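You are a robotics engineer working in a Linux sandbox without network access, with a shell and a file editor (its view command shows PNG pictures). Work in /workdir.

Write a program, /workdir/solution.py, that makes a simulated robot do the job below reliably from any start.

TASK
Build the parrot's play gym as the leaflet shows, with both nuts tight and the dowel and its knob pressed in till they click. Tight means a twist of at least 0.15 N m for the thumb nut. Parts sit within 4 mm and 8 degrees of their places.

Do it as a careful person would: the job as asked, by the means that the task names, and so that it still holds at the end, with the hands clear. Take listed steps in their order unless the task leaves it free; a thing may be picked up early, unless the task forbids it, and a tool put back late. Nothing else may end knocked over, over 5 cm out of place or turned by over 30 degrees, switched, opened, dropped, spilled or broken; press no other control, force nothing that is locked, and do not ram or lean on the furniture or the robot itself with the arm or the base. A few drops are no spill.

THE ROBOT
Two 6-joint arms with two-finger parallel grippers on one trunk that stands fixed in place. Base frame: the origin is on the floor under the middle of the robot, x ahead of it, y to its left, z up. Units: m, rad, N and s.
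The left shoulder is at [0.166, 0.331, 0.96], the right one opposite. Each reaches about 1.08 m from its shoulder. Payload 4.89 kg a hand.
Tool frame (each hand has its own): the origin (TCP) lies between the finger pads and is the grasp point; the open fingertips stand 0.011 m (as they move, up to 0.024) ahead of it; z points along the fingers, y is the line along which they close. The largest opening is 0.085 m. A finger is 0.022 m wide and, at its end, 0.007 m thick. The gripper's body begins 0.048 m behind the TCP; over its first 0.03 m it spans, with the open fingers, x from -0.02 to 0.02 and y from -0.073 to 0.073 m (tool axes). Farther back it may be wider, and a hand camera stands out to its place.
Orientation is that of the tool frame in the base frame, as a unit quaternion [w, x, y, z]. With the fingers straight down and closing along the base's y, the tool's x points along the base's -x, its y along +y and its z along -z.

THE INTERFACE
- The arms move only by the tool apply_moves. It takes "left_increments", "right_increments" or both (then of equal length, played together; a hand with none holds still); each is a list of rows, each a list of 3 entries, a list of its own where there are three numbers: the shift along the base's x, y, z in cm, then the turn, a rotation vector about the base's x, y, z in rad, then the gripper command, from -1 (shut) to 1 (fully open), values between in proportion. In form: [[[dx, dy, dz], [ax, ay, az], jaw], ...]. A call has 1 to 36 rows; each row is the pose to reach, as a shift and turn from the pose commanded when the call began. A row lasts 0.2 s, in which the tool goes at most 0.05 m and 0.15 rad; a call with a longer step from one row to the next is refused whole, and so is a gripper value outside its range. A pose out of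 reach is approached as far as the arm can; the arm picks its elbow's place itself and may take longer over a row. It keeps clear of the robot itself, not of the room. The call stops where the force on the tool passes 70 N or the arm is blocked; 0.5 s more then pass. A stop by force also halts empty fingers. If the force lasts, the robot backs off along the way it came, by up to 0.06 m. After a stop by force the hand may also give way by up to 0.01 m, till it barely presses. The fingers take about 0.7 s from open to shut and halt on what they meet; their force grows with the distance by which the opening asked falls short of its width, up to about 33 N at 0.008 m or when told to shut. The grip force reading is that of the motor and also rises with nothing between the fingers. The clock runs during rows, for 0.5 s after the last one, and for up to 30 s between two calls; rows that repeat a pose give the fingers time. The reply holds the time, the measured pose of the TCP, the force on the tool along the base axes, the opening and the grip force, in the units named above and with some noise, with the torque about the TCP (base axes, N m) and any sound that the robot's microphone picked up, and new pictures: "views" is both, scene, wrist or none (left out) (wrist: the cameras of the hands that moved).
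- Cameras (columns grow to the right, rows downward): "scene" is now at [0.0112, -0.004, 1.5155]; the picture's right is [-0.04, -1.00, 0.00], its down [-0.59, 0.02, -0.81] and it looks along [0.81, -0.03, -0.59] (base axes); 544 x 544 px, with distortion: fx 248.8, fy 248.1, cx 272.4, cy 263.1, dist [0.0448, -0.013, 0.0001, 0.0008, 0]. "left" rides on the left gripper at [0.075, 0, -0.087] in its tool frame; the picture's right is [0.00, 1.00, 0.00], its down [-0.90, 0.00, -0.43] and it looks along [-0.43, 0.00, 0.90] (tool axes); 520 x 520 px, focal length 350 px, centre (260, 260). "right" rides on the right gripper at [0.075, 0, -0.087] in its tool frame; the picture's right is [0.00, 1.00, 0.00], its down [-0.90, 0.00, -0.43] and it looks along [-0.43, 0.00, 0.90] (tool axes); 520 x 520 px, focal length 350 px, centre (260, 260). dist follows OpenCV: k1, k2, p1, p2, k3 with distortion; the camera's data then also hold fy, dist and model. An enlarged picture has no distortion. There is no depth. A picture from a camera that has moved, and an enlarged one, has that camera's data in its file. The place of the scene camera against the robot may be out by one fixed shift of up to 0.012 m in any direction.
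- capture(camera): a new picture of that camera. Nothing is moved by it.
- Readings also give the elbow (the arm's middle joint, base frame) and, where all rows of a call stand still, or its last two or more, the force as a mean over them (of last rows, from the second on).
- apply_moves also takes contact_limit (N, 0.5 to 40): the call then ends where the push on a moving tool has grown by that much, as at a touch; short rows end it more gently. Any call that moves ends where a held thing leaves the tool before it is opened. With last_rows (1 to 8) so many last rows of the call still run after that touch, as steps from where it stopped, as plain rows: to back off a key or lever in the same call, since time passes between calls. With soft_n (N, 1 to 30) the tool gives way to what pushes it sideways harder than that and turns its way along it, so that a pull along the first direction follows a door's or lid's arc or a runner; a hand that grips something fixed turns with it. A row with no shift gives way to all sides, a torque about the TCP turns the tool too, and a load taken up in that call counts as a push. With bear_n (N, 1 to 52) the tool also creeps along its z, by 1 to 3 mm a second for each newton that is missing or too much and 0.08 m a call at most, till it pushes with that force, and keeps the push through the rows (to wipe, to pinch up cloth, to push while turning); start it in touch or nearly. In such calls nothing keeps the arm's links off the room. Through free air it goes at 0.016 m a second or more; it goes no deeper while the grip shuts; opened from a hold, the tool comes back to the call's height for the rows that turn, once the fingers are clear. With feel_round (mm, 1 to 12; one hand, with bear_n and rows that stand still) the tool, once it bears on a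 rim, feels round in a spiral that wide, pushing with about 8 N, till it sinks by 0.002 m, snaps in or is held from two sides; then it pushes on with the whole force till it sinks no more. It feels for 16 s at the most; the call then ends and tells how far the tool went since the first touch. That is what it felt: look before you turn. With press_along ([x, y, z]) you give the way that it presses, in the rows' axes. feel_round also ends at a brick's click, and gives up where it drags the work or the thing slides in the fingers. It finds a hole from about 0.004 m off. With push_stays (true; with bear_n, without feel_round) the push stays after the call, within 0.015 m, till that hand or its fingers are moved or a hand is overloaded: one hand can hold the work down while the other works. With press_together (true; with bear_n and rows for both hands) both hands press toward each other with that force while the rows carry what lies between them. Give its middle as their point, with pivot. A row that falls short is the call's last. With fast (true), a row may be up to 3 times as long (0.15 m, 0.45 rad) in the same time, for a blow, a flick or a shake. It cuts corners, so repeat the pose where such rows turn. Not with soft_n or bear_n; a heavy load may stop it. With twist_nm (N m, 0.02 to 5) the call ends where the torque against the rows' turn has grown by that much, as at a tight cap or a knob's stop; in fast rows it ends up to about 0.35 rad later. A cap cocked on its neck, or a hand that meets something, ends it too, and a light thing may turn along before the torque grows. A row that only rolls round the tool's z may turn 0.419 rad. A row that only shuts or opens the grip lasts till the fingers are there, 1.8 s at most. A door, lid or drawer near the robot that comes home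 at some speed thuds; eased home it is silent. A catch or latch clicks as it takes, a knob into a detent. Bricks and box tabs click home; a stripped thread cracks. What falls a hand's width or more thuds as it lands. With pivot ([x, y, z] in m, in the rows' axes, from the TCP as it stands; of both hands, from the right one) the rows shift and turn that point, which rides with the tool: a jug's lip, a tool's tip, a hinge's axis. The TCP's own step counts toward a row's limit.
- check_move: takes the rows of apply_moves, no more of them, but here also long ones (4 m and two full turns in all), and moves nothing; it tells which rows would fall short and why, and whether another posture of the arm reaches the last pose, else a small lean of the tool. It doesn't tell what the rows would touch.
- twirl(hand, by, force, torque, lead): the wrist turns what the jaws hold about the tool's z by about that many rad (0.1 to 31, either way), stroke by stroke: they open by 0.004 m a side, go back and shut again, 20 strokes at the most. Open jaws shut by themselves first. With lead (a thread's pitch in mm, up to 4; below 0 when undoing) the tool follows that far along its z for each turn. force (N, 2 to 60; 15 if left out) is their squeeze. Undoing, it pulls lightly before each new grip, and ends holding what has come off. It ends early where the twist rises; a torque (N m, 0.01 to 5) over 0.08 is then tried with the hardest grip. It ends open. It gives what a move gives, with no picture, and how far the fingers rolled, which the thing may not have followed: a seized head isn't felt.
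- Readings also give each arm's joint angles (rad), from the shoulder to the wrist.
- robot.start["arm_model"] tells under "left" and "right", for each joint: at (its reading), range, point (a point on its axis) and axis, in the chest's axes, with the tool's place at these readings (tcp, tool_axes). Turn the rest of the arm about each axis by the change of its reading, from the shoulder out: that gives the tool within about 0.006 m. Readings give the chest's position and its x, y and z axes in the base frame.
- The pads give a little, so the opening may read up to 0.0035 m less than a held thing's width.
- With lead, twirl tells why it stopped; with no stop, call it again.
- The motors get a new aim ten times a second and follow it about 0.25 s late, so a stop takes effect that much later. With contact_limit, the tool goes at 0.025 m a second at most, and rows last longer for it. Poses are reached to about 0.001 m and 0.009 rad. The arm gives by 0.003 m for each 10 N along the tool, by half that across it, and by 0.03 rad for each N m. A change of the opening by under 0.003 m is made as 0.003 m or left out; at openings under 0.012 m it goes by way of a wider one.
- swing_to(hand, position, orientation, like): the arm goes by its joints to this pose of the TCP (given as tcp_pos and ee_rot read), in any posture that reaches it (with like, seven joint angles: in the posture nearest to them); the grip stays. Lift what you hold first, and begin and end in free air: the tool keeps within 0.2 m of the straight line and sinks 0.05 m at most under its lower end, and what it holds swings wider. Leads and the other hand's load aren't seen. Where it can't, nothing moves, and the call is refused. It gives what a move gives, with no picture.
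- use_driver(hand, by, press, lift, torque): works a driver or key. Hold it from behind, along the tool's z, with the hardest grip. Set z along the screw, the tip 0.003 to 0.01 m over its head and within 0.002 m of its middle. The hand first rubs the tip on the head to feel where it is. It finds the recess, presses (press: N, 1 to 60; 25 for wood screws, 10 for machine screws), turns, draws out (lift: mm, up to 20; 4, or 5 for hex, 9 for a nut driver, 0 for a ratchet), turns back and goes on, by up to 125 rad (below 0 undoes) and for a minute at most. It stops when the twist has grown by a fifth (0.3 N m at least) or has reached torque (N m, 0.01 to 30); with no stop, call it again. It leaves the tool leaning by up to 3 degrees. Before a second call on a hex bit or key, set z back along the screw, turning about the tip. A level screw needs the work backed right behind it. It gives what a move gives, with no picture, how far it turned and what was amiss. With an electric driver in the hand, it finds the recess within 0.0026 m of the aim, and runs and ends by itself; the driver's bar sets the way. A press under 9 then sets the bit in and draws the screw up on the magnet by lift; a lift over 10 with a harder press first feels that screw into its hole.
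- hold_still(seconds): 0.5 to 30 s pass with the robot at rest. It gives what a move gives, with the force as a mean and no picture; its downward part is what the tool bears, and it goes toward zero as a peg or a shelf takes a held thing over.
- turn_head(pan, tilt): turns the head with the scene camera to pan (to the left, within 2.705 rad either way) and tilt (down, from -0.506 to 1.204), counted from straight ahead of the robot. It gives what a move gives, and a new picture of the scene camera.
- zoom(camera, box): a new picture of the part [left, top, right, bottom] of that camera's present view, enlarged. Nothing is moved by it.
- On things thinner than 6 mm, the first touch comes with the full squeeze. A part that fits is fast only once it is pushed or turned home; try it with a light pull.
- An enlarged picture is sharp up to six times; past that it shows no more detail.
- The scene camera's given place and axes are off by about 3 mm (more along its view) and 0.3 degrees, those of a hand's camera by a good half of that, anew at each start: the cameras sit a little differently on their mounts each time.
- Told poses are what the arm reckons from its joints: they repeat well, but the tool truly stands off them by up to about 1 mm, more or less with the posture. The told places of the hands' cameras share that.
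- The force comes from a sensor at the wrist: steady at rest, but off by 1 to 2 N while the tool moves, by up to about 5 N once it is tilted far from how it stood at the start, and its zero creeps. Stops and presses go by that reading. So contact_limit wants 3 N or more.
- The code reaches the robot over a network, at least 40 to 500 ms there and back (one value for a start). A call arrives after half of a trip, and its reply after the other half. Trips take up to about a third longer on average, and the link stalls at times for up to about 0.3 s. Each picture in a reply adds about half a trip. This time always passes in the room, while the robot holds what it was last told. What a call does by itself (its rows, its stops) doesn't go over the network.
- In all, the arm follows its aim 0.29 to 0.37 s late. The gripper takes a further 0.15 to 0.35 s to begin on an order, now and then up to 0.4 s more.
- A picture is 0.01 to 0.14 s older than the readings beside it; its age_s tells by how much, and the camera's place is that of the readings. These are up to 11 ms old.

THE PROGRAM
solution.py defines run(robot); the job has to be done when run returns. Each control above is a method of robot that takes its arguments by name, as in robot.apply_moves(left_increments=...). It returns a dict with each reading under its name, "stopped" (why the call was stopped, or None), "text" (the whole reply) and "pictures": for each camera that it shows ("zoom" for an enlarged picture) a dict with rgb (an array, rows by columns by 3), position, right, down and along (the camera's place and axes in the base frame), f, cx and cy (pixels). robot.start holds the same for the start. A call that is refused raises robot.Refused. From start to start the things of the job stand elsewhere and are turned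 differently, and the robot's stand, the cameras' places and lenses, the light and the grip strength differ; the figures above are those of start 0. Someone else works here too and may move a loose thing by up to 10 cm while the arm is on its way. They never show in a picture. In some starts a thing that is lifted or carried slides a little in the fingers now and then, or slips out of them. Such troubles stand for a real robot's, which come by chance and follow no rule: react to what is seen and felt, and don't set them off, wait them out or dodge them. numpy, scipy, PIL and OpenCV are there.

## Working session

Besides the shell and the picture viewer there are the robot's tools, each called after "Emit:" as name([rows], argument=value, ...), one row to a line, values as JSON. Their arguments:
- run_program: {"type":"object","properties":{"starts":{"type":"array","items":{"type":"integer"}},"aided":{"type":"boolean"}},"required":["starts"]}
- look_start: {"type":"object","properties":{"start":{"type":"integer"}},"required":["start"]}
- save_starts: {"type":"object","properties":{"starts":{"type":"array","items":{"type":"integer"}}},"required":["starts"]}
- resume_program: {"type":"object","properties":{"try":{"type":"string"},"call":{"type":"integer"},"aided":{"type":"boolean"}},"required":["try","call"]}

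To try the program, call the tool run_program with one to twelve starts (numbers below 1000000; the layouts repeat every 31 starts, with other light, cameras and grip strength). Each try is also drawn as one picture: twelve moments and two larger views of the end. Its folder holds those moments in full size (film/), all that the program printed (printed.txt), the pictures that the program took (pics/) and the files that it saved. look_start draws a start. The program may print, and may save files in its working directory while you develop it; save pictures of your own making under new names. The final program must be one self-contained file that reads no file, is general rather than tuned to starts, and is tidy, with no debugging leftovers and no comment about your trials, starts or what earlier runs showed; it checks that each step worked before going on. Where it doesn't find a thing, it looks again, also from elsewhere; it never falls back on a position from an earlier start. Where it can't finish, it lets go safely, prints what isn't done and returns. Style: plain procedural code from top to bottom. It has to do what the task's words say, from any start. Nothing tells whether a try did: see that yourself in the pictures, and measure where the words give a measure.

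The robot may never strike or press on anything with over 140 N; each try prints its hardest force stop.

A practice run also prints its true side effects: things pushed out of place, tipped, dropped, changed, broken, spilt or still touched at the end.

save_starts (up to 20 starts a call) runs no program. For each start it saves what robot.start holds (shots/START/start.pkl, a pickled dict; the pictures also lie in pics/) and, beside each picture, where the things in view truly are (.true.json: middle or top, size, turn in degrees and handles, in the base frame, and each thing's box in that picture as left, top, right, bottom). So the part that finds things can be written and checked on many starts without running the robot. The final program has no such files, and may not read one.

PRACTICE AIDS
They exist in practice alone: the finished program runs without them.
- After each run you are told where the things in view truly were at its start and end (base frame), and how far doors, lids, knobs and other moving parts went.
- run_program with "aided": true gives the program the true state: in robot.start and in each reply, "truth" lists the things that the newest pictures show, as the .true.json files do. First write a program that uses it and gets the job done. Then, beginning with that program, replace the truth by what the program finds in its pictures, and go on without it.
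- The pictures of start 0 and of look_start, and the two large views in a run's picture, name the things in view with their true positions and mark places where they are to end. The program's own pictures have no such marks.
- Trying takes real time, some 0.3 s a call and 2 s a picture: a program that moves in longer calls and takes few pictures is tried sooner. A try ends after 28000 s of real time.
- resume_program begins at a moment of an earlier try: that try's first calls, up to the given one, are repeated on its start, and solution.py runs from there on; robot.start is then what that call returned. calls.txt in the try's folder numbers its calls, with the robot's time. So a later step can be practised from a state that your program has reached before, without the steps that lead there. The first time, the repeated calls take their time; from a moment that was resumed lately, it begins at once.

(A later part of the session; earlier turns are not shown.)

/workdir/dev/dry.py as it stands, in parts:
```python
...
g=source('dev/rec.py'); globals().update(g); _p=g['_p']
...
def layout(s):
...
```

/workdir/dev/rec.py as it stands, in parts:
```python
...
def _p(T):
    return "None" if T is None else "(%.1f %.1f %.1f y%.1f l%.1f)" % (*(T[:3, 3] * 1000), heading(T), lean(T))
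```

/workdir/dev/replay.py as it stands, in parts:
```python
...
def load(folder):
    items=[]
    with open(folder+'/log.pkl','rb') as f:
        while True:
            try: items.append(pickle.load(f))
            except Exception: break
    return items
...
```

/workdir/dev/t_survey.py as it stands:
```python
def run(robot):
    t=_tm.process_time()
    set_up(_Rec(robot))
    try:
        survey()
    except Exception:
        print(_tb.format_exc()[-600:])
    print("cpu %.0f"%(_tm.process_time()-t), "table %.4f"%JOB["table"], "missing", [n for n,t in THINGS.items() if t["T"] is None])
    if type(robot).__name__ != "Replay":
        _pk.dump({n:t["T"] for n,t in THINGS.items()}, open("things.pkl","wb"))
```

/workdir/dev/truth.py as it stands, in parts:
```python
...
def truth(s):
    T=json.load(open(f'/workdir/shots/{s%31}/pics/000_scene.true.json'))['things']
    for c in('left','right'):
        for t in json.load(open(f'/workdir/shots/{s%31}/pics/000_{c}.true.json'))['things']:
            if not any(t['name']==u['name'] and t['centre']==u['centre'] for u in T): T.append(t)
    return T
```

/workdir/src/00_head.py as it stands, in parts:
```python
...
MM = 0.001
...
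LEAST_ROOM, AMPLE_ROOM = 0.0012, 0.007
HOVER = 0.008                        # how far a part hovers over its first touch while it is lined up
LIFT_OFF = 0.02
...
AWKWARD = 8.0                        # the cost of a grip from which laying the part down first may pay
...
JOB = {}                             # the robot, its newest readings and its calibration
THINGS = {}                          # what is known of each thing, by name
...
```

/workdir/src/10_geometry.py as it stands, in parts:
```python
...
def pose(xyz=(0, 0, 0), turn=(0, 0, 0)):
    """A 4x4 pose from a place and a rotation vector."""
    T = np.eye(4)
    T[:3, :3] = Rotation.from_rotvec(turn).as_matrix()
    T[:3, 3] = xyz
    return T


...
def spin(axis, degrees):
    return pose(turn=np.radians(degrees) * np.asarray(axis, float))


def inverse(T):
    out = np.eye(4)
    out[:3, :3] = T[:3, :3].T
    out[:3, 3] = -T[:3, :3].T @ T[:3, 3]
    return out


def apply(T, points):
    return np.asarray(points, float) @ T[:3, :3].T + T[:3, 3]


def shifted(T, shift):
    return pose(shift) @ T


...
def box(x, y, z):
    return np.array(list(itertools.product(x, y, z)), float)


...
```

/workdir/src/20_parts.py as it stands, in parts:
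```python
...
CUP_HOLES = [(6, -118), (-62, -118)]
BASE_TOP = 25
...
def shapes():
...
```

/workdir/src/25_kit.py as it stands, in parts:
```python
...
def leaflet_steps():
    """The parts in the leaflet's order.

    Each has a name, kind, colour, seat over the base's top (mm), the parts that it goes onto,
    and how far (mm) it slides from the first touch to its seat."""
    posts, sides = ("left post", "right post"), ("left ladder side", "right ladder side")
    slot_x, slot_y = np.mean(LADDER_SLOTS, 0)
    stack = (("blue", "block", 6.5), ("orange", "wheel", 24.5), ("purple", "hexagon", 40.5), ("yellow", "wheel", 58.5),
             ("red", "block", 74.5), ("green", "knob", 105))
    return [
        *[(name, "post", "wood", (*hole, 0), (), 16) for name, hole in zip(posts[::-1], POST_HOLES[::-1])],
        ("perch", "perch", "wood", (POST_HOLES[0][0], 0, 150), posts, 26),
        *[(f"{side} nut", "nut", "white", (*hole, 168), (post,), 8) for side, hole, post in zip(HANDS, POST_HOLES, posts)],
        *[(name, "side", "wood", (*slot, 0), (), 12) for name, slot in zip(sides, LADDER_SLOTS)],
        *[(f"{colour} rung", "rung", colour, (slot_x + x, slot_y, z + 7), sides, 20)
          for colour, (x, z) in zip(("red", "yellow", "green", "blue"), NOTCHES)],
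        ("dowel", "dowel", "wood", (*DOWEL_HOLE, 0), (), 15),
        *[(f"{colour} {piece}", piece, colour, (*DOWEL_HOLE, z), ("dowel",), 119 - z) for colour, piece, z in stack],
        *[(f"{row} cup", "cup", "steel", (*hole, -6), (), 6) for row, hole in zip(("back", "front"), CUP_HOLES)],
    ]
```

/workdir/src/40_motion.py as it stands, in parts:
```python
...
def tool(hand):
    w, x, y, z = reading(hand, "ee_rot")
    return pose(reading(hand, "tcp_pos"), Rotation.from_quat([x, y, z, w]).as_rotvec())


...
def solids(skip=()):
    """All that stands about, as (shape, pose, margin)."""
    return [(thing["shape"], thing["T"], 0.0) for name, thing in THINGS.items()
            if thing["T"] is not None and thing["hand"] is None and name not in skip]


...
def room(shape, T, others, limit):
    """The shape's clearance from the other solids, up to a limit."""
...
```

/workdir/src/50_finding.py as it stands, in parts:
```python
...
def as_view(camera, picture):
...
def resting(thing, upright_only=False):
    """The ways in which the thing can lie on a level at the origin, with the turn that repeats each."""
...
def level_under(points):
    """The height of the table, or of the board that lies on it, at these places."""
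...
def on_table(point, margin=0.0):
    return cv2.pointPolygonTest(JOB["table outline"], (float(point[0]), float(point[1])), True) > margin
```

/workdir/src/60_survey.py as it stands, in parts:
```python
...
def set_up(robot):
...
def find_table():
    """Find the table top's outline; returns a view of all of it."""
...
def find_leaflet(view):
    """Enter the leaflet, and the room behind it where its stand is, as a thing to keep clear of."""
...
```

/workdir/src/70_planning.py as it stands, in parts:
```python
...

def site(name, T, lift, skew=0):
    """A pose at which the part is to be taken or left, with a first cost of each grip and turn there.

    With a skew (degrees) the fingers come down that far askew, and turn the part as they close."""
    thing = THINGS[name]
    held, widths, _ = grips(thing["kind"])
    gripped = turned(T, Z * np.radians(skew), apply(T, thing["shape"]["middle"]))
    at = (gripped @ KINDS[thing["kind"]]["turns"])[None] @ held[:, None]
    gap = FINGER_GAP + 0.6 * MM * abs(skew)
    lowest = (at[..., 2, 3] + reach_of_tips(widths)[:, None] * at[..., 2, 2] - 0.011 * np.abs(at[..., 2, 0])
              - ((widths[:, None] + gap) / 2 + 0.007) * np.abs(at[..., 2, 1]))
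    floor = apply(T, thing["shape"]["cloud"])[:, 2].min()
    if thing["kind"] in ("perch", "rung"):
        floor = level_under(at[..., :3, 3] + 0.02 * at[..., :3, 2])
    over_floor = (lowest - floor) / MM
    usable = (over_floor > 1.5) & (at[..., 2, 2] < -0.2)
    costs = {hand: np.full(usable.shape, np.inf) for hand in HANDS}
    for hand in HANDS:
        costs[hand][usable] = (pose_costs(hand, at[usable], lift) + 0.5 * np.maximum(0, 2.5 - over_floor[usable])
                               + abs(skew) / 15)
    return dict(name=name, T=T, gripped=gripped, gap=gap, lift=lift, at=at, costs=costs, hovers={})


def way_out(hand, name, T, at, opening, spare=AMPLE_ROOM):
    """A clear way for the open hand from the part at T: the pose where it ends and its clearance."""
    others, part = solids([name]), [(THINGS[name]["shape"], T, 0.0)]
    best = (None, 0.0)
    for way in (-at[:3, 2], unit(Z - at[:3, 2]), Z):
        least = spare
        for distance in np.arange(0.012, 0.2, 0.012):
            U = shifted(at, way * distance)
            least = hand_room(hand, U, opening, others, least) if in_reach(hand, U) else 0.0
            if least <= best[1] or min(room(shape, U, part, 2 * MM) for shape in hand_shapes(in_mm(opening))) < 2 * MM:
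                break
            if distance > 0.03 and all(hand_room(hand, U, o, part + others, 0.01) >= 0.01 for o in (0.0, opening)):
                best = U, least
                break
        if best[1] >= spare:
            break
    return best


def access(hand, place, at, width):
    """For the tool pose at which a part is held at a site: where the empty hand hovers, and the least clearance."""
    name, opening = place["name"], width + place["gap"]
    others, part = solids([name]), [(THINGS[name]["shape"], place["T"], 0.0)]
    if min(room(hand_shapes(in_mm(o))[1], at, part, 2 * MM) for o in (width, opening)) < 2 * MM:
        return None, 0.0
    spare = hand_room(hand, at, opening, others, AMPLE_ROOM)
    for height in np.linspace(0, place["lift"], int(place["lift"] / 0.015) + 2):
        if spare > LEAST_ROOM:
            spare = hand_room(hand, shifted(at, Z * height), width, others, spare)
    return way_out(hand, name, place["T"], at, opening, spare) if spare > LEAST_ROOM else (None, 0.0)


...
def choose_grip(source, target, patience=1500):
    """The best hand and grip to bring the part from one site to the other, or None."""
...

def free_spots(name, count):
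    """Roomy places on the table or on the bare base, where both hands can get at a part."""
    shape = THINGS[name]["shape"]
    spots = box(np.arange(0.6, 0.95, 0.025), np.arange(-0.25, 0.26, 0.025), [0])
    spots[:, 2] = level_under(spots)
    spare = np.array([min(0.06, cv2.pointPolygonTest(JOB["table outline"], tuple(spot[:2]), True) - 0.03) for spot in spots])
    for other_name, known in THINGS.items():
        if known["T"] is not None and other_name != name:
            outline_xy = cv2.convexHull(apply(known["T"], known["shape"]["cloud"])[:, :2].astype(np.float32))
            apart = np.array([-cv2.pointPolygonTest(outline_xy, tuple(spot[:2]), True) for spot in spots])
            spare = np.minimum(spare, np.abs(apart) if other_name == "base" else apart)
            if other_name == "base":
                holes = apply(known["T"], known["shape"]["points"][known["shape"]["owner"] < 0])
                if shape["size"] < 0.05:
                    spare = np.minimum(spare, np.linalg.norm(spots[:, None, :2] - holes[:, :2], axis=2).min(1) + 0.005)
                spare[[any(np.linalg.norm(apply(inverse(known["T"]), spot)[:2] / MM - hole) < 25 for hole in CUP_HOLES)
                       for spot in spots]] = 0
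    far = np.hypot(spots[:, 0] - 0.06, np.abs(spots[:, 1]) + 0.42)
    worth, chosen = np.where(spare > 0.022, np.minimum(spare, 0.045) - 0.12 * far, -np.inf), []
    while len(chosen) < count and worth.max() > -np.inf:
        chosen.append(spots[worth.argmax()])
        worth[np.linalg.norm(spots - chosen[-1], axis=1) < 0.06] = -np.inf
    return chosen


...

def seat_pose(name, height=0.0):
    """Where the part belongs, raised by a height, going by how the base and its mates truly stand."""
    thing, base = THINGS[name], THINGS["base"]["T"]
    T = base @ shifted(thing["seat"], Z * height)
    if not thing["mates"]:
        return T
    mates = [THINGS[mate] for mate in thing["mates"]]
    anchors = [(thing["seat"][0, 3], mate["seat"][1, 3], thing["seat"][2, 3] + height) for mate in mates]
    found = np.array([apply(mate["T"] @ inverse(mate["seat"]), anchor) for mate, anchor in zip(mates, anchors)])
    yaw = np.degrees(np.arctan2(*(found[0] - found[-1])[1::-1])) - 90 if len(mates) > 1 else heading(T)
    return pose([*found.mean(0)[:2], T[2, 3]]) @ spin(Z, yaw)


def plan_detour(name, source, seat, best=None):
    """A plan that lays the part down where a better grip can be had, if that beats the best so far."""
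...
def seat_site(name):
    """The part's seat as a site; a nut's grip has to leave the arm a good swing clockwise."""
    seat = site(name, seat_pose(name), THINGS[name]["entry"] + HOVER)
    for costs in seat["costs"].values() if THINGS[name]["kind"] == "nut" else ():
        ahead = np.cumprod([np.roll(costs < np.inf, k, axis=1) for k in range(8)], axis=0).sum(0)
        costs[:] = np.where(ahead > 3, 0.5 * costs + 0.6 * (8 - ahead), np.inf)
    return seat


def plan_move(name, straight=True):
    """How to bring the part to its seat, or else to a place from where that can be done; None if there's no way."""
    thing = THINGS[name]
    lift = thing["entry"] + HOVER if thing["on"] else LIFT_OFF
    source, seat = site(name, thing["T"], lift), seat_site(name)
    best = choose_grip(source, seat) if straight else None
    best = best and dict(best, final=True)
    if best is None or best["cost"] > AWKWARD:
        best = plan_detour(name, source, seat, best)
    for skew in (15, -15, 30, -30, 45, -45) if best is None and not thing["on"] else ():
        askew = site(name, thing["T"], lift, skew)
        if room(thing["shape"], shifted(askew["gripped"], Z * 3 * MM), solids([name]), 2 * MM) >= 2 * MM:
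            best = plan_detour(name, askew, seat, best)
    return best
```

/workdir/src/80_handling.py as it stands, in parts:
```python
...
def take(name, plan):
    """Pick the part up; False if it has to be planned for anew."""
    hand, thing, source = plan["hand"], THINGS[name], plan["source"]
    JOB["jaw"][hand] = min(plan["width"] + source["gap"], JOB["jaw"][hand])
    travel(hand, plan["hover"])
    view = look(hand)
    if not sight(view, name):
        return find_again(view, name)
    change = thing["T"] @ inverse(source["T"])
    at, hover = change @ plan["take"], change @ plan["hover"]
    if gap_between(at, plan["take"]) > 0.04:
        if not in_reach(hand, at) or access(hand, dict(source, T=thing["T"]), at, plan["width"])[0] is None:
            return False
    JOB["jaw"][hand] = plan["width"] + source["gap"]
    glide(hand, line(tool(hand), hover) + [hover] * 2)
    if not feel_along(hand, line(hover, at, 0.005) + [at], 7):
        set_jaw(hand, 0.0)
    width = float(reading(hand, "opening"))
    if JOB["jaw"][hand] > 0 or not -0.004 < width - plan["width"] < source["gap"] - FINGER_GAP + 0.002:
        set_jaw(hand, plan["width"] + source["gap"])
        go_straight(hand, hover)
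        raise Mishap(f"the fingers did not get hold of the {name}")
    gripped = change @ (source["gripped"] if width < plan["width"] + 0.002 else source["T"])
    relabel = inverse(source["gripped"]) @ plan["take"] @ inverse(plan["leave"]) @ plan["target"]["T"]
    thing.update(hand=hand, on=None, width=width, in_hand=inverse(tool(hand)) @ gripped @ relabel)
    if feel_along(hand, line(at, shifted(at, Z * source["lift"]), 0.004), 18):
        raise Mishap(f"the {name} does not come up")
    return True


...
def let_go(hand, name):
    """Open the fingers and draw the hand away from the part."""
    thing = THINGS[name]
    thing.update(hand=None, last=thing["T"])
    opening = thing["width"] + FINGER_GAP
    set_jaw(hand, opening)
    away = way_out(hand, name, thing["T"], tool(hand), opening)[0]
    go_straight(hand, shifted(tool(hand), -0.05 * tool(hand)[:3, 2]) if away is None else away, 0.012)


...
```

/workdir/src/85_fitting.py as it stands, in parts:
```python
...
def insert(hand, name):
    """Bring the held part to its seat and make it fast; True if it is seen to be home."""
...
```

View /workdir/dev/a.png

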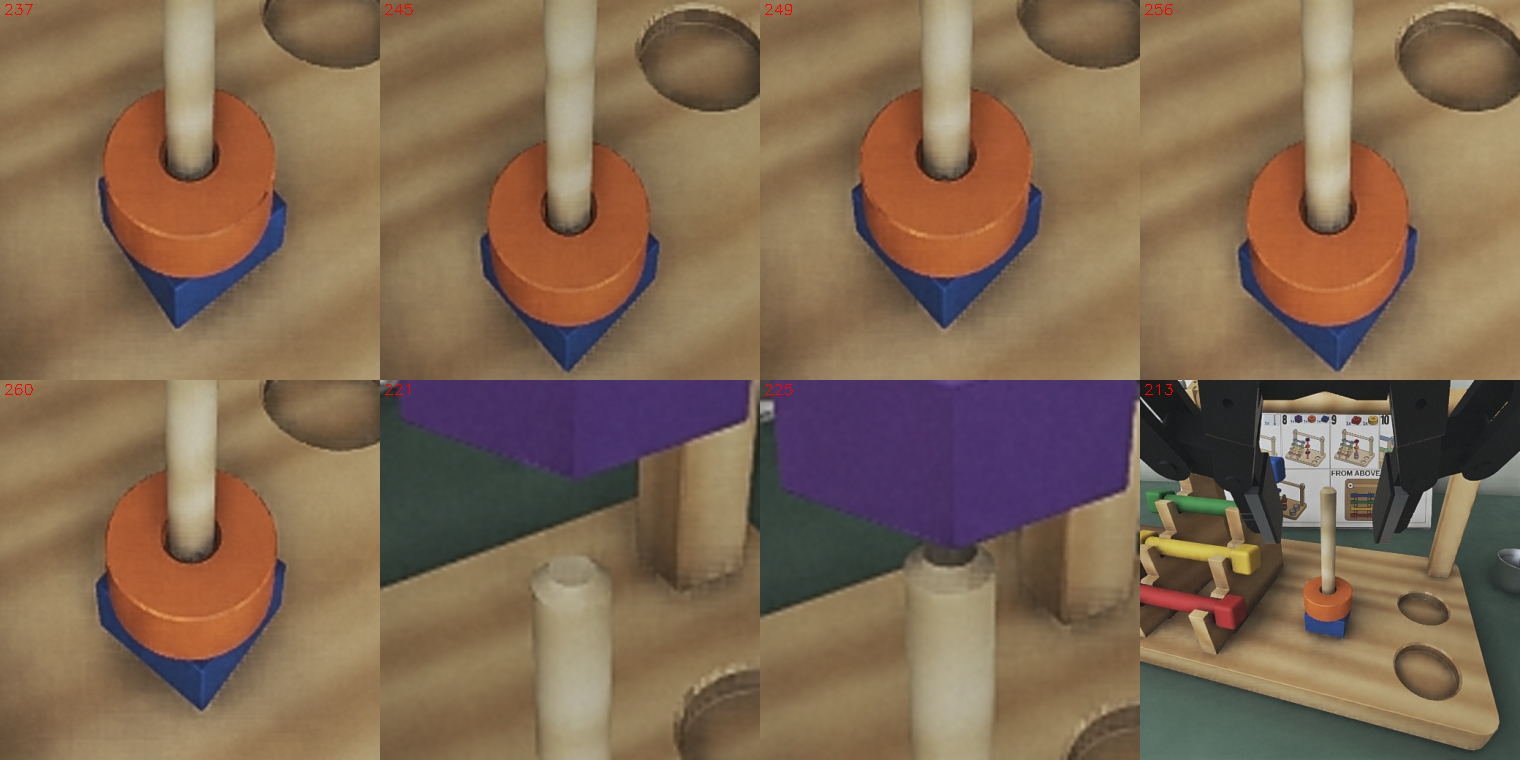

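```bash
cd /workdir && cat dev/dry.py dev/replay.py dev/truth.py; cat runs/016_start2/printed.txt; ls shots; python - <<'E'
import json
d=json.load(open('shots/1/pics/000_scene.true.json'))
print(type(d)); 
for t in (d if isinstance(d,list) else d['things'])[:30]: print({k:v for k,v in t.items() if k!='box'})
E
```

```text
"""Kinematic dry run of the planner on true layouts."""
import sys,time,pickle; sys.path.insert(0,'dev')
from replay import *
from truth import truth
g=source('dev/rec.py'); globals().update(g); _p=g['_p']
NM={'play gym base':'base','long perch':'perch','blue chew block':'blue block','red chew block':'red block','purple chew block':'purple hexagon','orange chew wheel':'orange wheel','yellow chew wheel':'yellow wheel'}
def put_tool(hand,T):
    q=Rotation.from_matrix(T[:3,:3]).as_quat()
    JOB['reading'][hand+'_tcp_pos']=T[:3,3]; JOB['reading'][hand+'_ee_rot']=q[[3,0,1,2]]
def layout(s):
    class R: start=pickle.load(open(f'shots/{s%31}/start.pkl','rb'))
    set_up(R)
    for h in HANDS: put_tool(h,PARKED[h])
    tr=truth(s); cups=['back cup','front cup']; nuts=['left nut','right nut']
    for t in tr:
        n=NM.get(t['name'],t['name'])
        if n=='feed cup': n=cups.pop(0) if cups else None
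        if n and 'nut' in n: n=nuts.pop(0) if nuts else None
        if n in THINGS and n!='dowel':
            sh=THINGS[n]['shape']; THINGS[n]['T']=pose([*t['centre'][:2],0.74-sh['low'][2]])@spin(Z,t['yaw']+90)
    posts=sorted([t for t in tr if t['name']=='perch post'],key=lambda t:t['centre'][0])
    yaw=np.degrees(np.arctan2(*(np.array(posts[1]['centre'])-posts[0]['centre'])[1::-1]))
    R_=pose([*posts[0]['centre'][:2],0.74])@spin(Z,yaw)@pose([0.035,-0.068,0])
    THINGS['rack'].update(T=R_,shape=shapes()['rack'])
    for n,p in RACK_PLACES.items(): THINGS[n].update(T=R_@pose(np.array([*p,RACK_TOP])*MM),on='rack')
    JOB['table outline']=np.array([(0.575,-0.62),(1.33,-0.62),(1.33,0.64),(0.575,0.64)],np.float32); JOB['right end']=-0.77
    b=THINGS['base']['T']
    add_thing('leaflet','leaflet','white',make_shape([slab([(-6,0),(-6,8),(150,275),(260,275),(260,0)],(-218,218),[0,2,1])],spacing=50,mesh=15))
    THINGS['leaflet']['T']=pose([max(1.04,b[0,3]+0.15),b[1,3],0.74])
    rng=np.random.default_rng(s)
    for n,t in THINGS.items():
        while t['T'] is None:
            T=pose([rng.uniform(0.66,1.05),rng.uniform(-0.45,-0.1),0.74-t['shape']['low'][2]])
            if room(t['shape'],T,solids(),0.016)>=0.016 and level_under(T[:3,3])<0.741: t['T']=T
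    a,b=THINGS['left nut'],THINGS['right nut']
    if a['T'][1,3]<b['T'][1,3]: a['T'],b['T']=b['T'],a['T']
def desc(hand,T):
    f=T[:3,2]; return "t%.0f a%.0f %s s%.3f"%(np.degrees(np.arccos(min(1,-f[2]))),np.degrees(np.arctan2(f[1],f[0])),'over' if T[2,0]>0.05 else 'undr',posture(hand,T)['stretch'])
if __name__=='__main__':
  verbose='-v' in sys.argv
  for s in [int(a) for a in sys.argv[1:] if a!='-v']:
    layout(s); out=[]; t00=time.time()
    for name,*_ in leaflet_steps():
        th=THINGS[name]
        for k in range(3):
            t0=time.time()
            p=plan_move(name)
            if p is None: out.append('FAIL '+name); break
            p['T']=p['target']['T']
            if verbose: print(f"{name:18s} {p['hand']:5s} cost {p['cost']:.1f} {desc(p['hand'],p['take'])} -> {desc(p['hand'],p['leave'])} {'' if p['final'] else 'STAGE '+_p(p['T'])} grip {(inverse(p['T'])@p['leave'])[:3,3]*1000//1} {time.time()-t0:.1f}s")
            if not p['final']: out.append('stage %s %.1f'%(name,p['cost']))
            elif p['cost']>6.5: out.append('%s %.1f'%(name,p['cost']))
            th.update(T=p['T'],on=None)
            if p['final']: break
        th.update(T=seat_pose(name),on='base')
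    print(s,_p(THINGS['base']['T']),'%.0fs'%(time.time()-t00),out,flush=True)
import pickle, sys, cv2, numpy as np, glob
class Refused(Exception): pass
class End(BaseException): pass
def load(folder):
    items=[]
    with open(folder+'/log.pkl','rb') as f:
        while True:
            try: items.append(pickle.load(f))
            except Exception: break
    return items
def dec(r):
    if isinstance(r,dict) and r.get('pictures'):
        r=dict(r,pictures={c:dict(p,rgb=cv2.imdecode(np.frombuffer(p['rgb'],np.uint8),1)) for c,p in r['pictures'].items()})
    return r
class Replay:
    offline=True; Refused=Refused
    def __init__(self,folder,first=1):
        self.items=load(folder); self.start=dec(self.items[0][2]); self.i=first
    def __getattr__(self,action):
        def f(**k):
            if self.i>=len(self.items): raise End('log ended')
            a,kk,r=self.items[self.i]
            if a!=action: raise End(f'diverged at {self.i}: {a} vs {action}')
            self.i+=1
            if isinstance(r,str): raise Refused(r)
            return dec(r)
        return f
def source(*dev):
    g={}
    for f in sorted(glob.glob('/workdir/src/*.py'))+list(dev):
        exec(compile(open(f).read(),f,'exec'),g)
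    return g
import json
def truth(s):
    T=json.load(open(f'/workdir/shots/{s%31}/pics/000_scene.true.json'))['things']
    for c in('left','right'):
        for t in json.load(open(f'/workdir/shots/{s%31}/pics/000_{c}.true.json'))['things']:
            if not any(t['name']==u['name'] and t['centre']==u['centre'] for u in T): T.append(t)
    return T
the purple hexagon does not go in
the purple hexagon does not go in
the purple hexagon does not go in
the purple hexagon does not go in
gave up purple hexagon
0
1
10
11
12
13
14
15
16
17
18
19
2
3
4
5
6
7
8
9
<class 'dict'>
{'name': 'play gym base', 'centre': [0.847, 0.06, 0.752], 'size': [0.32, 0.2, 0.025], 'yaw': -89.0, 'tilt': 0, 'foot_top_z': [0.74, 0.765]}
{'name': 'perch post', 'centre': [0.847, 0.433, 0.841], 'size': [0.022, 0.022, 0.193], 'yaw': -89.0, 'tilt': 0, 'foot_top_z': [0.745, 0.938]}
{'name': 'perch post', 'centre': [0.922, 0.434, 0.841], 'size': [0.022, 0.022, 0.193], 'yaw': -89.0, 'tilt': 0, 'foot_top_z': [0.745, 0.938]}
{'name': 'long perch', 'centre': [0.694, 0.045, 0.749], 'size': [0.304, 0.024, 0.018], 'yaw': -84.0, 'tilt': 0, 'foot_top_z': [0.74, 0.758]}
{'name': 'ladder side', 'centre': [0.883, 0.378, 0.814], 'size': [0.012, 0.128, 0.13], 'yaw': -89.0, 'tilt': 0, 'foot_top_z': [0.749, 0.879]}
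{'name': 'ladder side', 'centre': [0.884, 0.324, 0.814], 'size': [0.012, 0.128, 0.13], 'yaw': -89.0, 'tilt': 0, 'foot_top_z': [0.749, 0.879]}
{'name': 'red rung', 'centre': [0.717, 0.32, 0.749], 'size': [0.113, 0.019, 0.019], 'yaw': 82.0, 'tilt': 0, 'foot_top_z': [0.74, 0.759]}
{'name': 'yellow rung', 'centre': [1.001, 0.221, 0.749], 'size': [0.113, 0.019, 0.019], 'yaw': -78.0, 'tilt': 0, 'foot_top_z': [0.74, 0.759]}
{'name': 'green rung', 'centre': [0.855, 0.504, 0.749], 'size': [0.113, 0.019, 0.019], 'yaw': 3.0, 'tilt': 0, 'foot_top_z': [0.74, 0.759]}
{'name': 'blue rung', 'centre': [0.677, 0.494, 0.749], 'size': [0.113, 0.019, 0.019], 'yaw': 96.0, 'tilt': 0, 'foot_top_z': [0.74, 0.759]}
{'name': 'blue chew block', 'centre': [0.796, -0.262, 0.749], 'size': [0.032, 0.032, 0.018], 'yaw': 8.0, 'tilt': 0, 'foot_top_z': [0.74, 0.758]}
{'name': 'orange chew wheel', 'centre': [0.647, -0.276, 0.748], 'size': [0.038, 0.038, 0.016], 'yaw': 28.0, 'tilt': 0, 'foot_top_z': [0.74, 0.756]}
{'name': 'purple chew block', 'centre': [0.77, -0.358, 0.749], 'size': [0.04, 0.035, 0.018], 'yaw': 63.0, 'tilt': 0, 'foot_top_z': [0.74, 0.758]}
{'name': 'yellow chew wheel', 'centre': [0.939, -0.337, 0.748], 'size': [0.038, 0.038, 0.016], 'yaw': -140.0, 'tilt': 0, 'foot_top_z': [0.74, 0.756]}
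{'name': 'red chew block', 'centre': [1.035, -0.285, 0.749], 'size': [0.032, 0.032, 0.018], 'yaw': -12.0, 'tilt': 0, 'foot_top_z': [0.74, 0.758]}
{'name': 'feed cup', 'centre': [0.818, -0.195, 0.758], 'size': [0.05, 0.05, 0.036], 'yaw': 157.0, 'tilt': 0, 'foot_top_z': [0.74, 0.776]}
```

```bash
cd /workdir && cp -r src dev/src_016 && python - <<'E'
import re
def sub(f,a,b,n=1):
    s=open(f).read(); assert s.count(a)>=1,(f,a); open(f,'w').write(s.replace(a,b) if n==0 else s.replace(a,b,n))
P='src/70_planning.py'
sub(P,'''def site(name, T, lift, skew=0):
    """A pose at which the part is to be taken or left, with a first cost of each grip and turn there.
''','''def foreseen(name):
    """All that stands about, and what will stand at its seat by the time that this part's turn comes."""
    earlier = [part for part in ORDER[:ORDER.index(name)] if not THINGS[part]["done"]]
    return solids([name]) + [(THINGS[part]["shape"], seat_pose(part), 0.0) for part in earlier]


def site(name, T, lift, others, skew=0):
    """A pose among other solids at which the part is to be taken or left, with a first cost of each grip and turn.
''')
sub(P,'lift=lift, at=at, costs=costs, hovers={})','lift=lift, others=others, at=at, costs=costs, hovers={})')
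sub(P,'''def way_out(hand, name, T, at, opening, spare=AMPLE_ROOM):
    """A clear way for the open hand from the part at T: the pose where it ends and its clearance."""
    others, part = solids([name]), [(THINGS[name]["shape"], T, 0.0)]
    best = (None, 0.0)
''','''def way_out(hand, at, opening, part, others, spare=AMPLE_ROOM):
    """A clear way for the open hand from the part: the pose where it ends and its clearance."""
    best = (None, 0.0)
''')
sub(P,'''    name, opening = place["name"], width + place["gap"]
    others, part = solids([name]), [(THINGS[name]["shape"], place["T"], 0.0)]
''','''    opening, others = width + place["gap"], place["others"]
    part = [(THINGS[place["name"]]["shape"], place["T"], 0.0)]
''')
sub(P,'way_out(hand, name, place["T"], at, opening, spare)','way_out(hand, at, opening, part, others, spare)')
s=open(P).read()
a=s.index('def free_spots'); b=s.index('def seat_pose')
s=s[:a]+'''def free_spots(name, others, count):
    """Roomy places on the table or on the bare base, where both hands can get at a part."""
    spots = box(np.arange(0.6, 0.95, 0.025), np.arange(-0.35, 0.36, 0.025), [0])
    spots[:, 2] = level_under(spots)
    spare = np.array([cv2.pointPolygonTest(JOB["table outline"], tuple(spot[:2]), True) - 0.03 for spot in spots])
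    for shape, T, _ in others:
        rim = cv2.convexHull(apply(T, shape["cloud"])[:, :2].astype(np.float32))
        apart = np.array([-cv2.pointPolygonTest(rim, tuple(spot[:2]), True) for spot in spots])
        spare = np.minimum(spare, np.abs(apart) if shape is shapes()["base"] else apart)
    base = THINGS["base"]
    if THINGS[name]["shape"]["size"] < 0.05:
        holes = apply(base["T"], base["shape"]["points"][base["shape"]["owner"] < 0])
        spare = np.minimum(spare, np.linalg.norm(spots[:, None, :2] - holes[:, :2], axis=2).min(1) + 0.005)
    spare[np.linalg.norm(apply(inverse(base["T"]), spots)[:, None, :2] / MM - CUP_HOLES, axis=2).min(1) < 25] = 0
    far = np.hypot(spots[:, 0] - 0.06, np.abs(spots[:, 1]) + 0.42)
    worth, chosen = np.where(spare > 0.022, np.minimum(spare, 0.045) - 0.12 * far, -np.inf), []
    while len(chosen) < count and worth.max() > -np.inf:
        chosen.append(spots[worth.argmax()])
        worth[np.linalg.norm(spots - chosen[-1], axis=1) < 0.06] = -np.inf
    return chosen


def rest_sites(name):
    """Sites at which the part can be laid down for a while."""
    thing, others = THINGS[name], foreseen(name)
    if name == "perch":
        for y in (-0.02, 0.01, -0.06):
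            T = THINGS["base"]["T"] @ pose((-0.07, y, BASE_TOP * MM)) @ spin(Z, 90)
            if room(thing["shape"], shifted(T, Z * 0.006), others, 0.005) >= 0.005:
                yield site(name, T, LIFT_OFF, others)
    ways = resting(thing)[thing["kind"] in ("post", "side", "dowel"):]
    for spot, (rest, period) in itertools.product(free_spots(name, others, 6), ways):
        for yaw in np.arange(0, period or 1, 30):
            T = pose(spot) @ spin(Z, yaw) @ rest
            feet = apply(T, thing["shape"]["cloud"])
            steady = (level_under(feet) == spot[2]).all() and all(on_table(p, 0.03) for p in feet[::1 + len(feet) // 40])
            if steady and room(thing["shape"], shifted(T, Z * 0.008), others, 0.007) >= 0.007:
                yield site(name, T, LIFT_OFF, others)


'''+s[b:]
s=s.replace('''    if not thing["mates"]:
        return T
    mates = [THINGS[mate] for mate in thing["mates"]]
''','''    mates = [THINGS[mate] for mate in thing["mates"]]
    if not mates or not all(mate["done"] for mate in mates):
        return T
''')
s=s.replace('''site(name, seat_pose(name), THINGS[name]["entry"] + HOVER)''','''site(name, seat_pose(name), THINGS[name]["entry"] + HOVER, foreseen(name))''')
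a=s.index('def plan_move')
s=s[:a]+'''def plan_move(name, others, straight=True):
    """How to fetch the part from among these solids to its seat, or else to a place from where that can be done."""
    thing = THINGS[name]
    lift = thing["entry"] + HOVER if thing["on"] else LIFT_OFF
    source, seat = site(name, thing["T"], lift, others), seat_site(name)
    best = choose_grip(source, seat) if straight else None
    best = best and dict(best, final=True)
    if best is None or best["cost"] > AWKWARD:
        best = plan_detour(name, source, seat, best)
    for skew in (15, -15, 30, -30, 45, -45) if best is None and not thing["on"] else ():
        askew = site(name, thing["T"], lift, others, skew)
        if room(thing["shape"], shifted(askew["gripped"], Z * 3 * MM), others, 2 * MM) >= 2 * MM:
            best = plan_detour(name, askew, seat, best)
    return best


def plan_early(name):
    """A plan to bring the part nearer now, if the parts that go in before it would stand in the way; else None."""
    later = plan_move(name, foreseen(name))
    if later and later["cost"] < AWKWARD:
        return None
    now = plan_move(name, solids([name]), straight=False)
    return now if now and (later is None or now["cost"] + 2 < later["cost"]) else None


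'''
open(P,'w').write(s)
sub('src/25_kit.py','''for row, hole in zip(("back", "front"), CUP_HOLES)],
    ]
''','''for row, hole in zip(("back", "front"), CUP_HOLES)],
    ]


ORDER = [step[0] for step in leaflet_steps()]
''')
H='src/80_handling.py'
sub(H,'''dict(source, T=thing["T"]), at''','''dict(source, T=thing["T"], others=solids([name])), at''')
sub(H,'way_out(hand, name, thing["T"], tool(hand), opening)[0]','way_out(hand, tool(hand), opening, [(thing["shape"], thing["T"], 0.0)], solids([name]))[0]')
sub('src/90_job.py','plan_move(name)','plan_move(name, solids([name]))')
s=open('dev/dry.py').read()
s=s.replace('''    for name,*_ in leaflet_steps():
        th=THINGS[name]
''','''    for name in ORDER:
        if not THINGS[name]['on']:
            t0=time.time(); p=plan_early(name)
            if p:
                out.append('EARLY %s %.1f %s'%(name,p['cost'],_p(p['target']['T']))); THINGS[name]['T']=p['target']['T']
    out.append('%.0fs'%(time.time()-t00))
    for name,*_ in leaflet_steps():
        th=THINGS[name]
''').replace("p=plan_move(name)","p=plan_move(name,solids([name]))").replace("th.update(T=seat_pose(name),on='base')","th.update(T=seat_pose(name),on='base',done=True)")
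open('dev/dry.py','w').write(s)
E
export OMP_NUM_THREADS=1 OPENBLAS_NUM_THREADS=1; (timeout 560 python dev/dry.py 1 6 0 2 3 > /tmp/d1.txt 2>&1 &) ; timeout 560 python dev/dry.py 8 15 4 5 7 > /tmp/d2.txt 2>&1; sleep 5; cat /tmp/d1.txt /tmp/d2.txt
```

```text
1 (847.0 60.0 740.0 y1.0 l0.0) 49s ['EARLY yellow rung 3.9 (725.0 -150.0 749.5 y60.0 l0.0)', '22s', 'left nut 6.8', 'stage dowel 11.8']
6 (849.0 26.0 740.0 y-1.0 l0.0) 131s ['EARLY back cup 4.1 (650.0 -275.0 740.0 y0.0 l0.0)', '101s', 'left nut 6.7', 'stage dowel 11.9']
0 (889.0 73.0 740.0 y0.0 l0.0) 36s ['20s', 'stage left nut 5.0', 'stage blue rung 4.7']
8 (874.0 46.0 740.0 y2.0 l0.0) 57s ['30s', 'stage green rung 4.5', 'FAIL blue block']
15 (855.0 50.0 740.0 y0.0 l0.0) 57s ['27s', 'left nut 6.8', 'FAIL green rung', 'stage dowel 11.9']
4 (861.0 86.0 740.0 y9.0 l0.0) 57s ['25s', 'stage left nut 4.2', 'stage dowel 11.8', 'stage red block 6.4']
5 (823.0 -26.0 740.0 y0.0 l0.0) 40s ['20s']
7 (883.0 70.0 740.0 y-3.0 l0.0) 25s ['12s', 'stage perch 4.1']
```

```bash
cd /workdir && cat > dev/top.py <<'E'
"""top.py start... : layouts from above"""
import sys; sys.path.insert(0,'dev')
sys.argv=[sys.argv[0]]+sys.argv[1:]
from dry import *
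import dry
COL={'red':(0,0,220),'yellow':(0,220,220),'green':(0,150,0),'blue':(220,60,0),'purple':(160,0,130),'orange':(0,130,255),'wood':(110,170,210),'white':(255,255,255),'steel':(130,130,130)}
def top(k=0.55):
    im=np.full((int(800*k),int(1300*k),3),(90,120,70),np.uint8)
    for n,t in sorted(THINGS.items(),key=lambda i:-i[1]['shape']['size'] if i[0] not in('perch',) else 0):
        if t['T'] is None: continue
        for c in t['shape']['corners']:
            p=apply(t['T'],c); q=np.c_[(0.66-p[:,1])*1000*k,(1.35-p[:,0])*1000*k].astype(np.int32)
            cv2.fillConvexPoly(im,cv2.convexHull(q),COL[t['colour']]); cv2.polylines(im,[cv2.convexHull(q)],True,(0,0,0))
    return im
if __name__=='__main__':
    ims=[]
    for s in map(int,sys.argv[1:]):
        layout(s); im=top(); cv2.putText(im,str(s),(5,20),0,0.7,(0,0,255),2); ims.append(im)
    if len(ims)%2: ims.append(ims[0]*0)
    cv2.imwrite('dev/a.png',np.vstack([np.hstack(ims[i:i+2]) for i in range(0,len(ims),2)]))
E
python dev/top.py 8 15 1 6
```

```text
(no output)
```

View /workdir/dev/a.png

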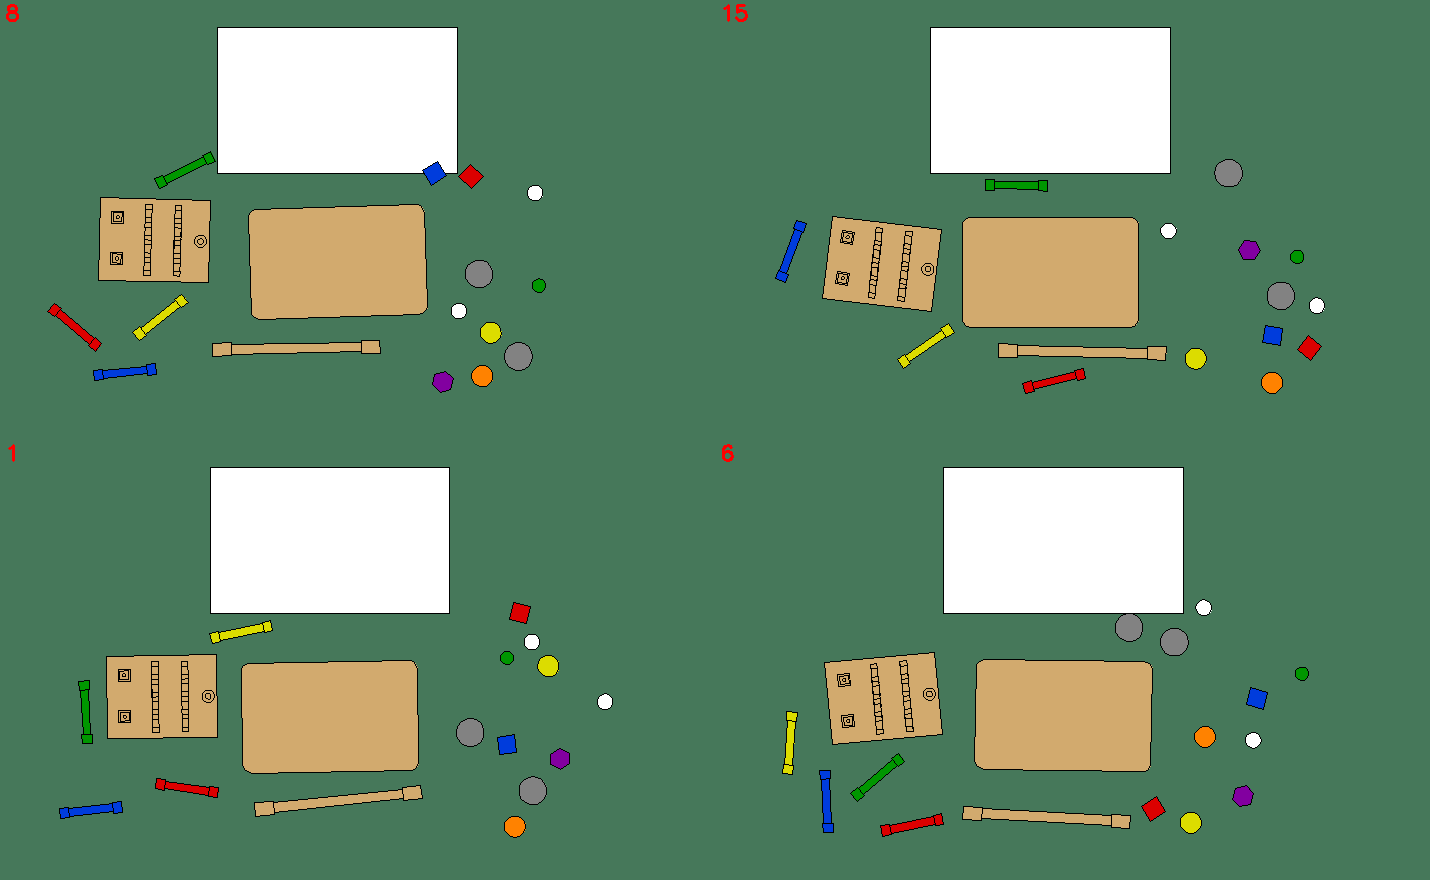

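```bash
cd /workdir && cat dev/ev_survey.py; python - <<'E'
import cv2,numpy as np
ims=[cv2.resize(cv2.imread(f'shots/{s}/pics/000_scene.png')[190:350,130:420],None,fx=2.6,fy=2.6,interpolation=cv2.INTER_CUBIC) for s in (8,15,6,1)]
cv2.imwrite('dev/a.png',np.vstack([np.hstack(ims[:2]),np.hstack(ims[2:])]))
E
```

```text
import sys; sys.path.insert(0,'dev')
from replay import *
from truth import truth
g=source('dev/rec.py','dev/t_survey.py')
NM={'play gym base':'base','perch post':'post','long perch':'perch','ladder side':'side','feed cup':'cup','thumb nut':'nut','blue chew block':'blue block','red chew block':'red block','purple chew block':'purple hexagon','orange chew wheel':'orange wheel','yellow chew wheel':'yellow wheel','parts board':'rack'}
def draw(g,view):
    im=view['rgb'][...,::-1].copy()
    for n,t in g['THINGS'].items():
        if t['T'] is None: continue
        e=g['outline'](t['shape'],t['T'],view,g['solids']([n]))
        for p in e['pixels']: cv2.circle(im,tuple(np.round(p*16).astype(int)),12 if n!='leaflet' else 40,(255,0,255),-1,cv2.LINE_AA,4)
    return im
if __name__=='__main__':
  for folder in sys.argv[1:]:
    views=[]; scores={}
    look0=g.setdefault('look0',g['look']); fi0=g.setdefault('fi0',g['find_in'])
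    def look(*a,**k):
        v=look0(*a,**k); views.append(v); return v
    def fi(view,name,*a,**k):
        r=fi0(view,name,*a,**k); scores.setdefault(name,[]).append(round(float(r[1]),2)); return r
    g['look']=look; g['find_in']=fi
    try: g['run'](Replay(folder))
    except End as e: print(e)
    TH=g['THINGS']; s=int(folder.split('start')[1].strip('/')); out=[]
    for t in truth(s):
        k=NM.get(t['name'],t['name'])
        c=[(np.linalg.norm((g['apply'](u['T'],u['shape']['middle'])-t['centre'])[:2])*1000,n) for n,u in TH.items() if u['T'] is not None and (n==k or u['kind']==k or (k not in TH and k not in g['KINDS'] and u['kind'] in k))]
        if c and min(c)[0]>1.5 or not c: out.append((t["name"],float(round(min(c)[0],1)) if c else None))
    print(folder,'errors',out); print({n:v for n,v in scores.items() if max(v)<0.75 or sorted(v)[-1:]==[0]})
    for c,C in g['JOB']['correction'].items(): print(c,(C[:3,3]*1000).round(1),np.degrees(g['turn_between'](np.eye(4),C)).round(2),end='; ')
    print()
    ims=[cv2.resize(draw(g,v),(400,400),interpolation=cv2.INTER_AREA) for v in views]
    while len(ims)%4: ims.append(ims[0]*0)
    cv2.imwrite('dev/a.png',np.vstack([np.hstack(ims[i:i+4]) for i in range(0,len(ims),4)]))
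```

View /workdir/dev/a.png

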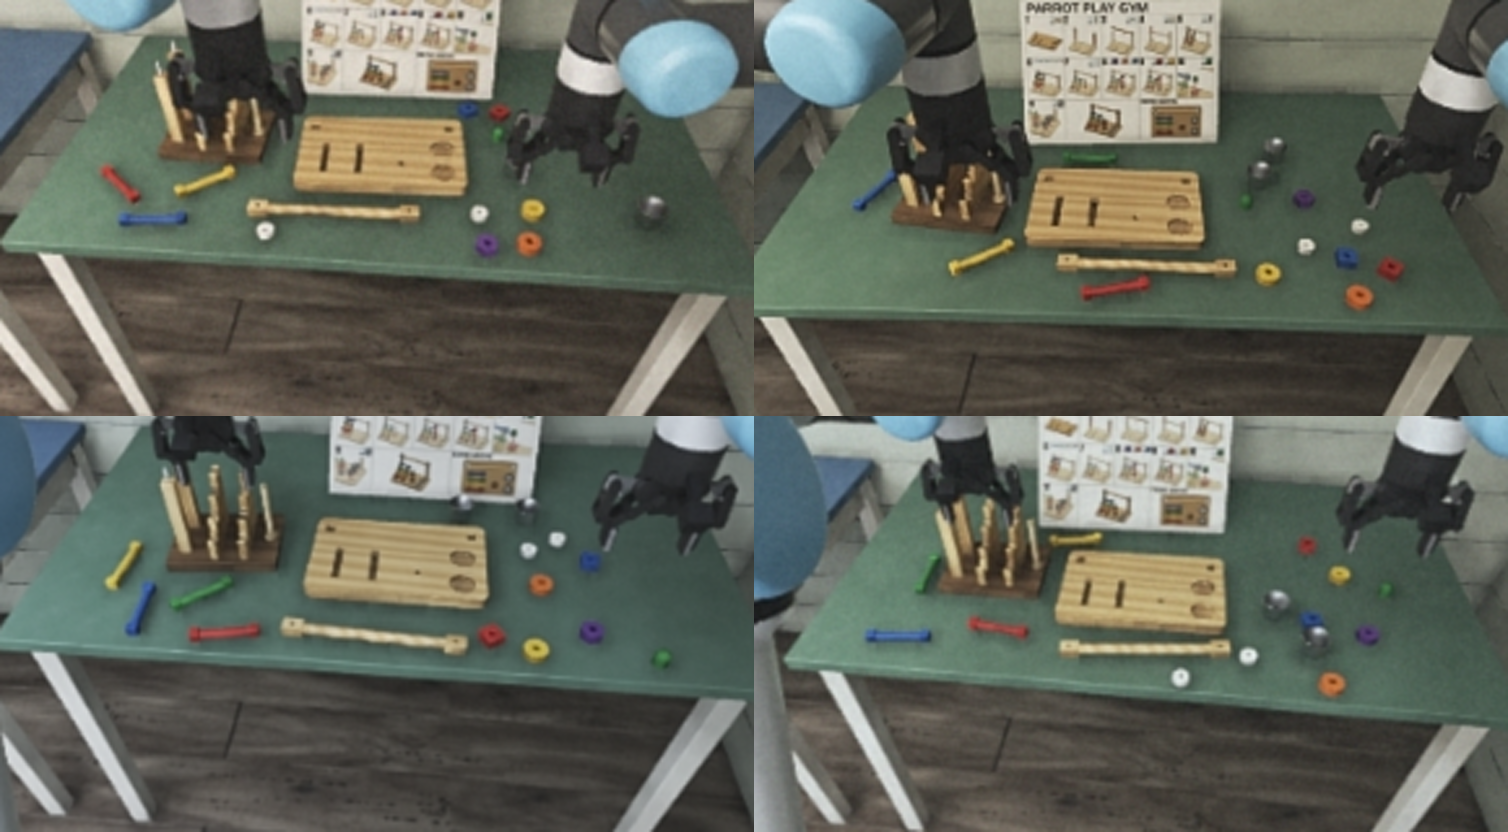

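```bash
cd /workdir && python - <<'E'
import pickle,glob,numpy as np
np.set_printoptions(precision=3,suppress=True)
seen=set()
for f in sorted(glob.glob('runs/*/ck')):
    s=f.split('start')[1].split('/')[0]
    c=sorted(glob.glob(f+'/*.pkl'))
    if not c or s in seen: continue
    seen.add(s)
    th,job,n=pickle.load(open(c[0],'rb'))
    print(f,th['base']['T'][:2,3],th['leaflet']['T'][:2,3],np.degrees(np.arctan2(th['leaflet']['T'][1,0],th['leaflet']['T'][0,0])).round(1),th['leaflet']['shape']['high'],job['table outline'].min(0),job['table outline'].max(0))
E
python - <<'E'
import sys; sys.path.insert(0,'/workdir/dev')
import os; os.chdir('/workdir')
from dry import *
out={}
for s in range(20):
    class R: start=pickle.load(open(f'shots/{s}/start.pkl','rb'))
    set_up(R); p=dict(R.start['pictures']['scene'])
    K=np.array([[p['f'],0,p['cx']],[0,p.get('fy',p['f']),p['cy']],[0,0,1]]); K2=np.array([[600,0,600],[0,600,400],[0,0,1.]])
    p['rgb']=cv2.remap(p['rgb'],*cv2.initUndistortRectifyMap(K,np.array(p.get('dist',[0]*5),float),None,K2,(1200,800),cv2.CV_32FC1),cv2.INTER_CUBIC); p.update(f=600,cx=600,cy=400)
    v=as_view('scene',p); g['look']=lambda *a: v
    find_table(); find_leaflet(v); L=THINGS['leaflet']
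    b=[t for t in truth(s) if 'base' in t['name']][0]
    print(s,b['centre'][:2],b['yaw']+90,_p(L['T']),L['shape']['high'][1].round(3),JOB['table outline'].min(0),JOB['table outline'].max(0))
    out[s]=(L['T'],JOB['table outline'])
pickle.dump(out,open('dev/leaf.pkl','wb'))
E
```

```text
runs/011_start0/ck [0.889 0.073] [1.034 0.074] 5.0 [0.26  0.218 0.275] [ 0.587 -0.579] [1.307 0.684]
runs/016_start1/ck [0.847 0.06 ] [1.041 0.112] 9.4 [0.26  0.226 0.275] [ 0.589 -0.58 ] [1.308 0.684]
runs/016_start2/ck [ 0.88  -0.036] [1.074 0.005] 5.9 [0.26  0.215 0.275] [ 0.589 -0.679] [1.307 0.583]Traceback (most recent call last):
  File "<stdin>", line 13, in <module>
NameError: name '_p' is not defined. Did you mean: 'np'?
```

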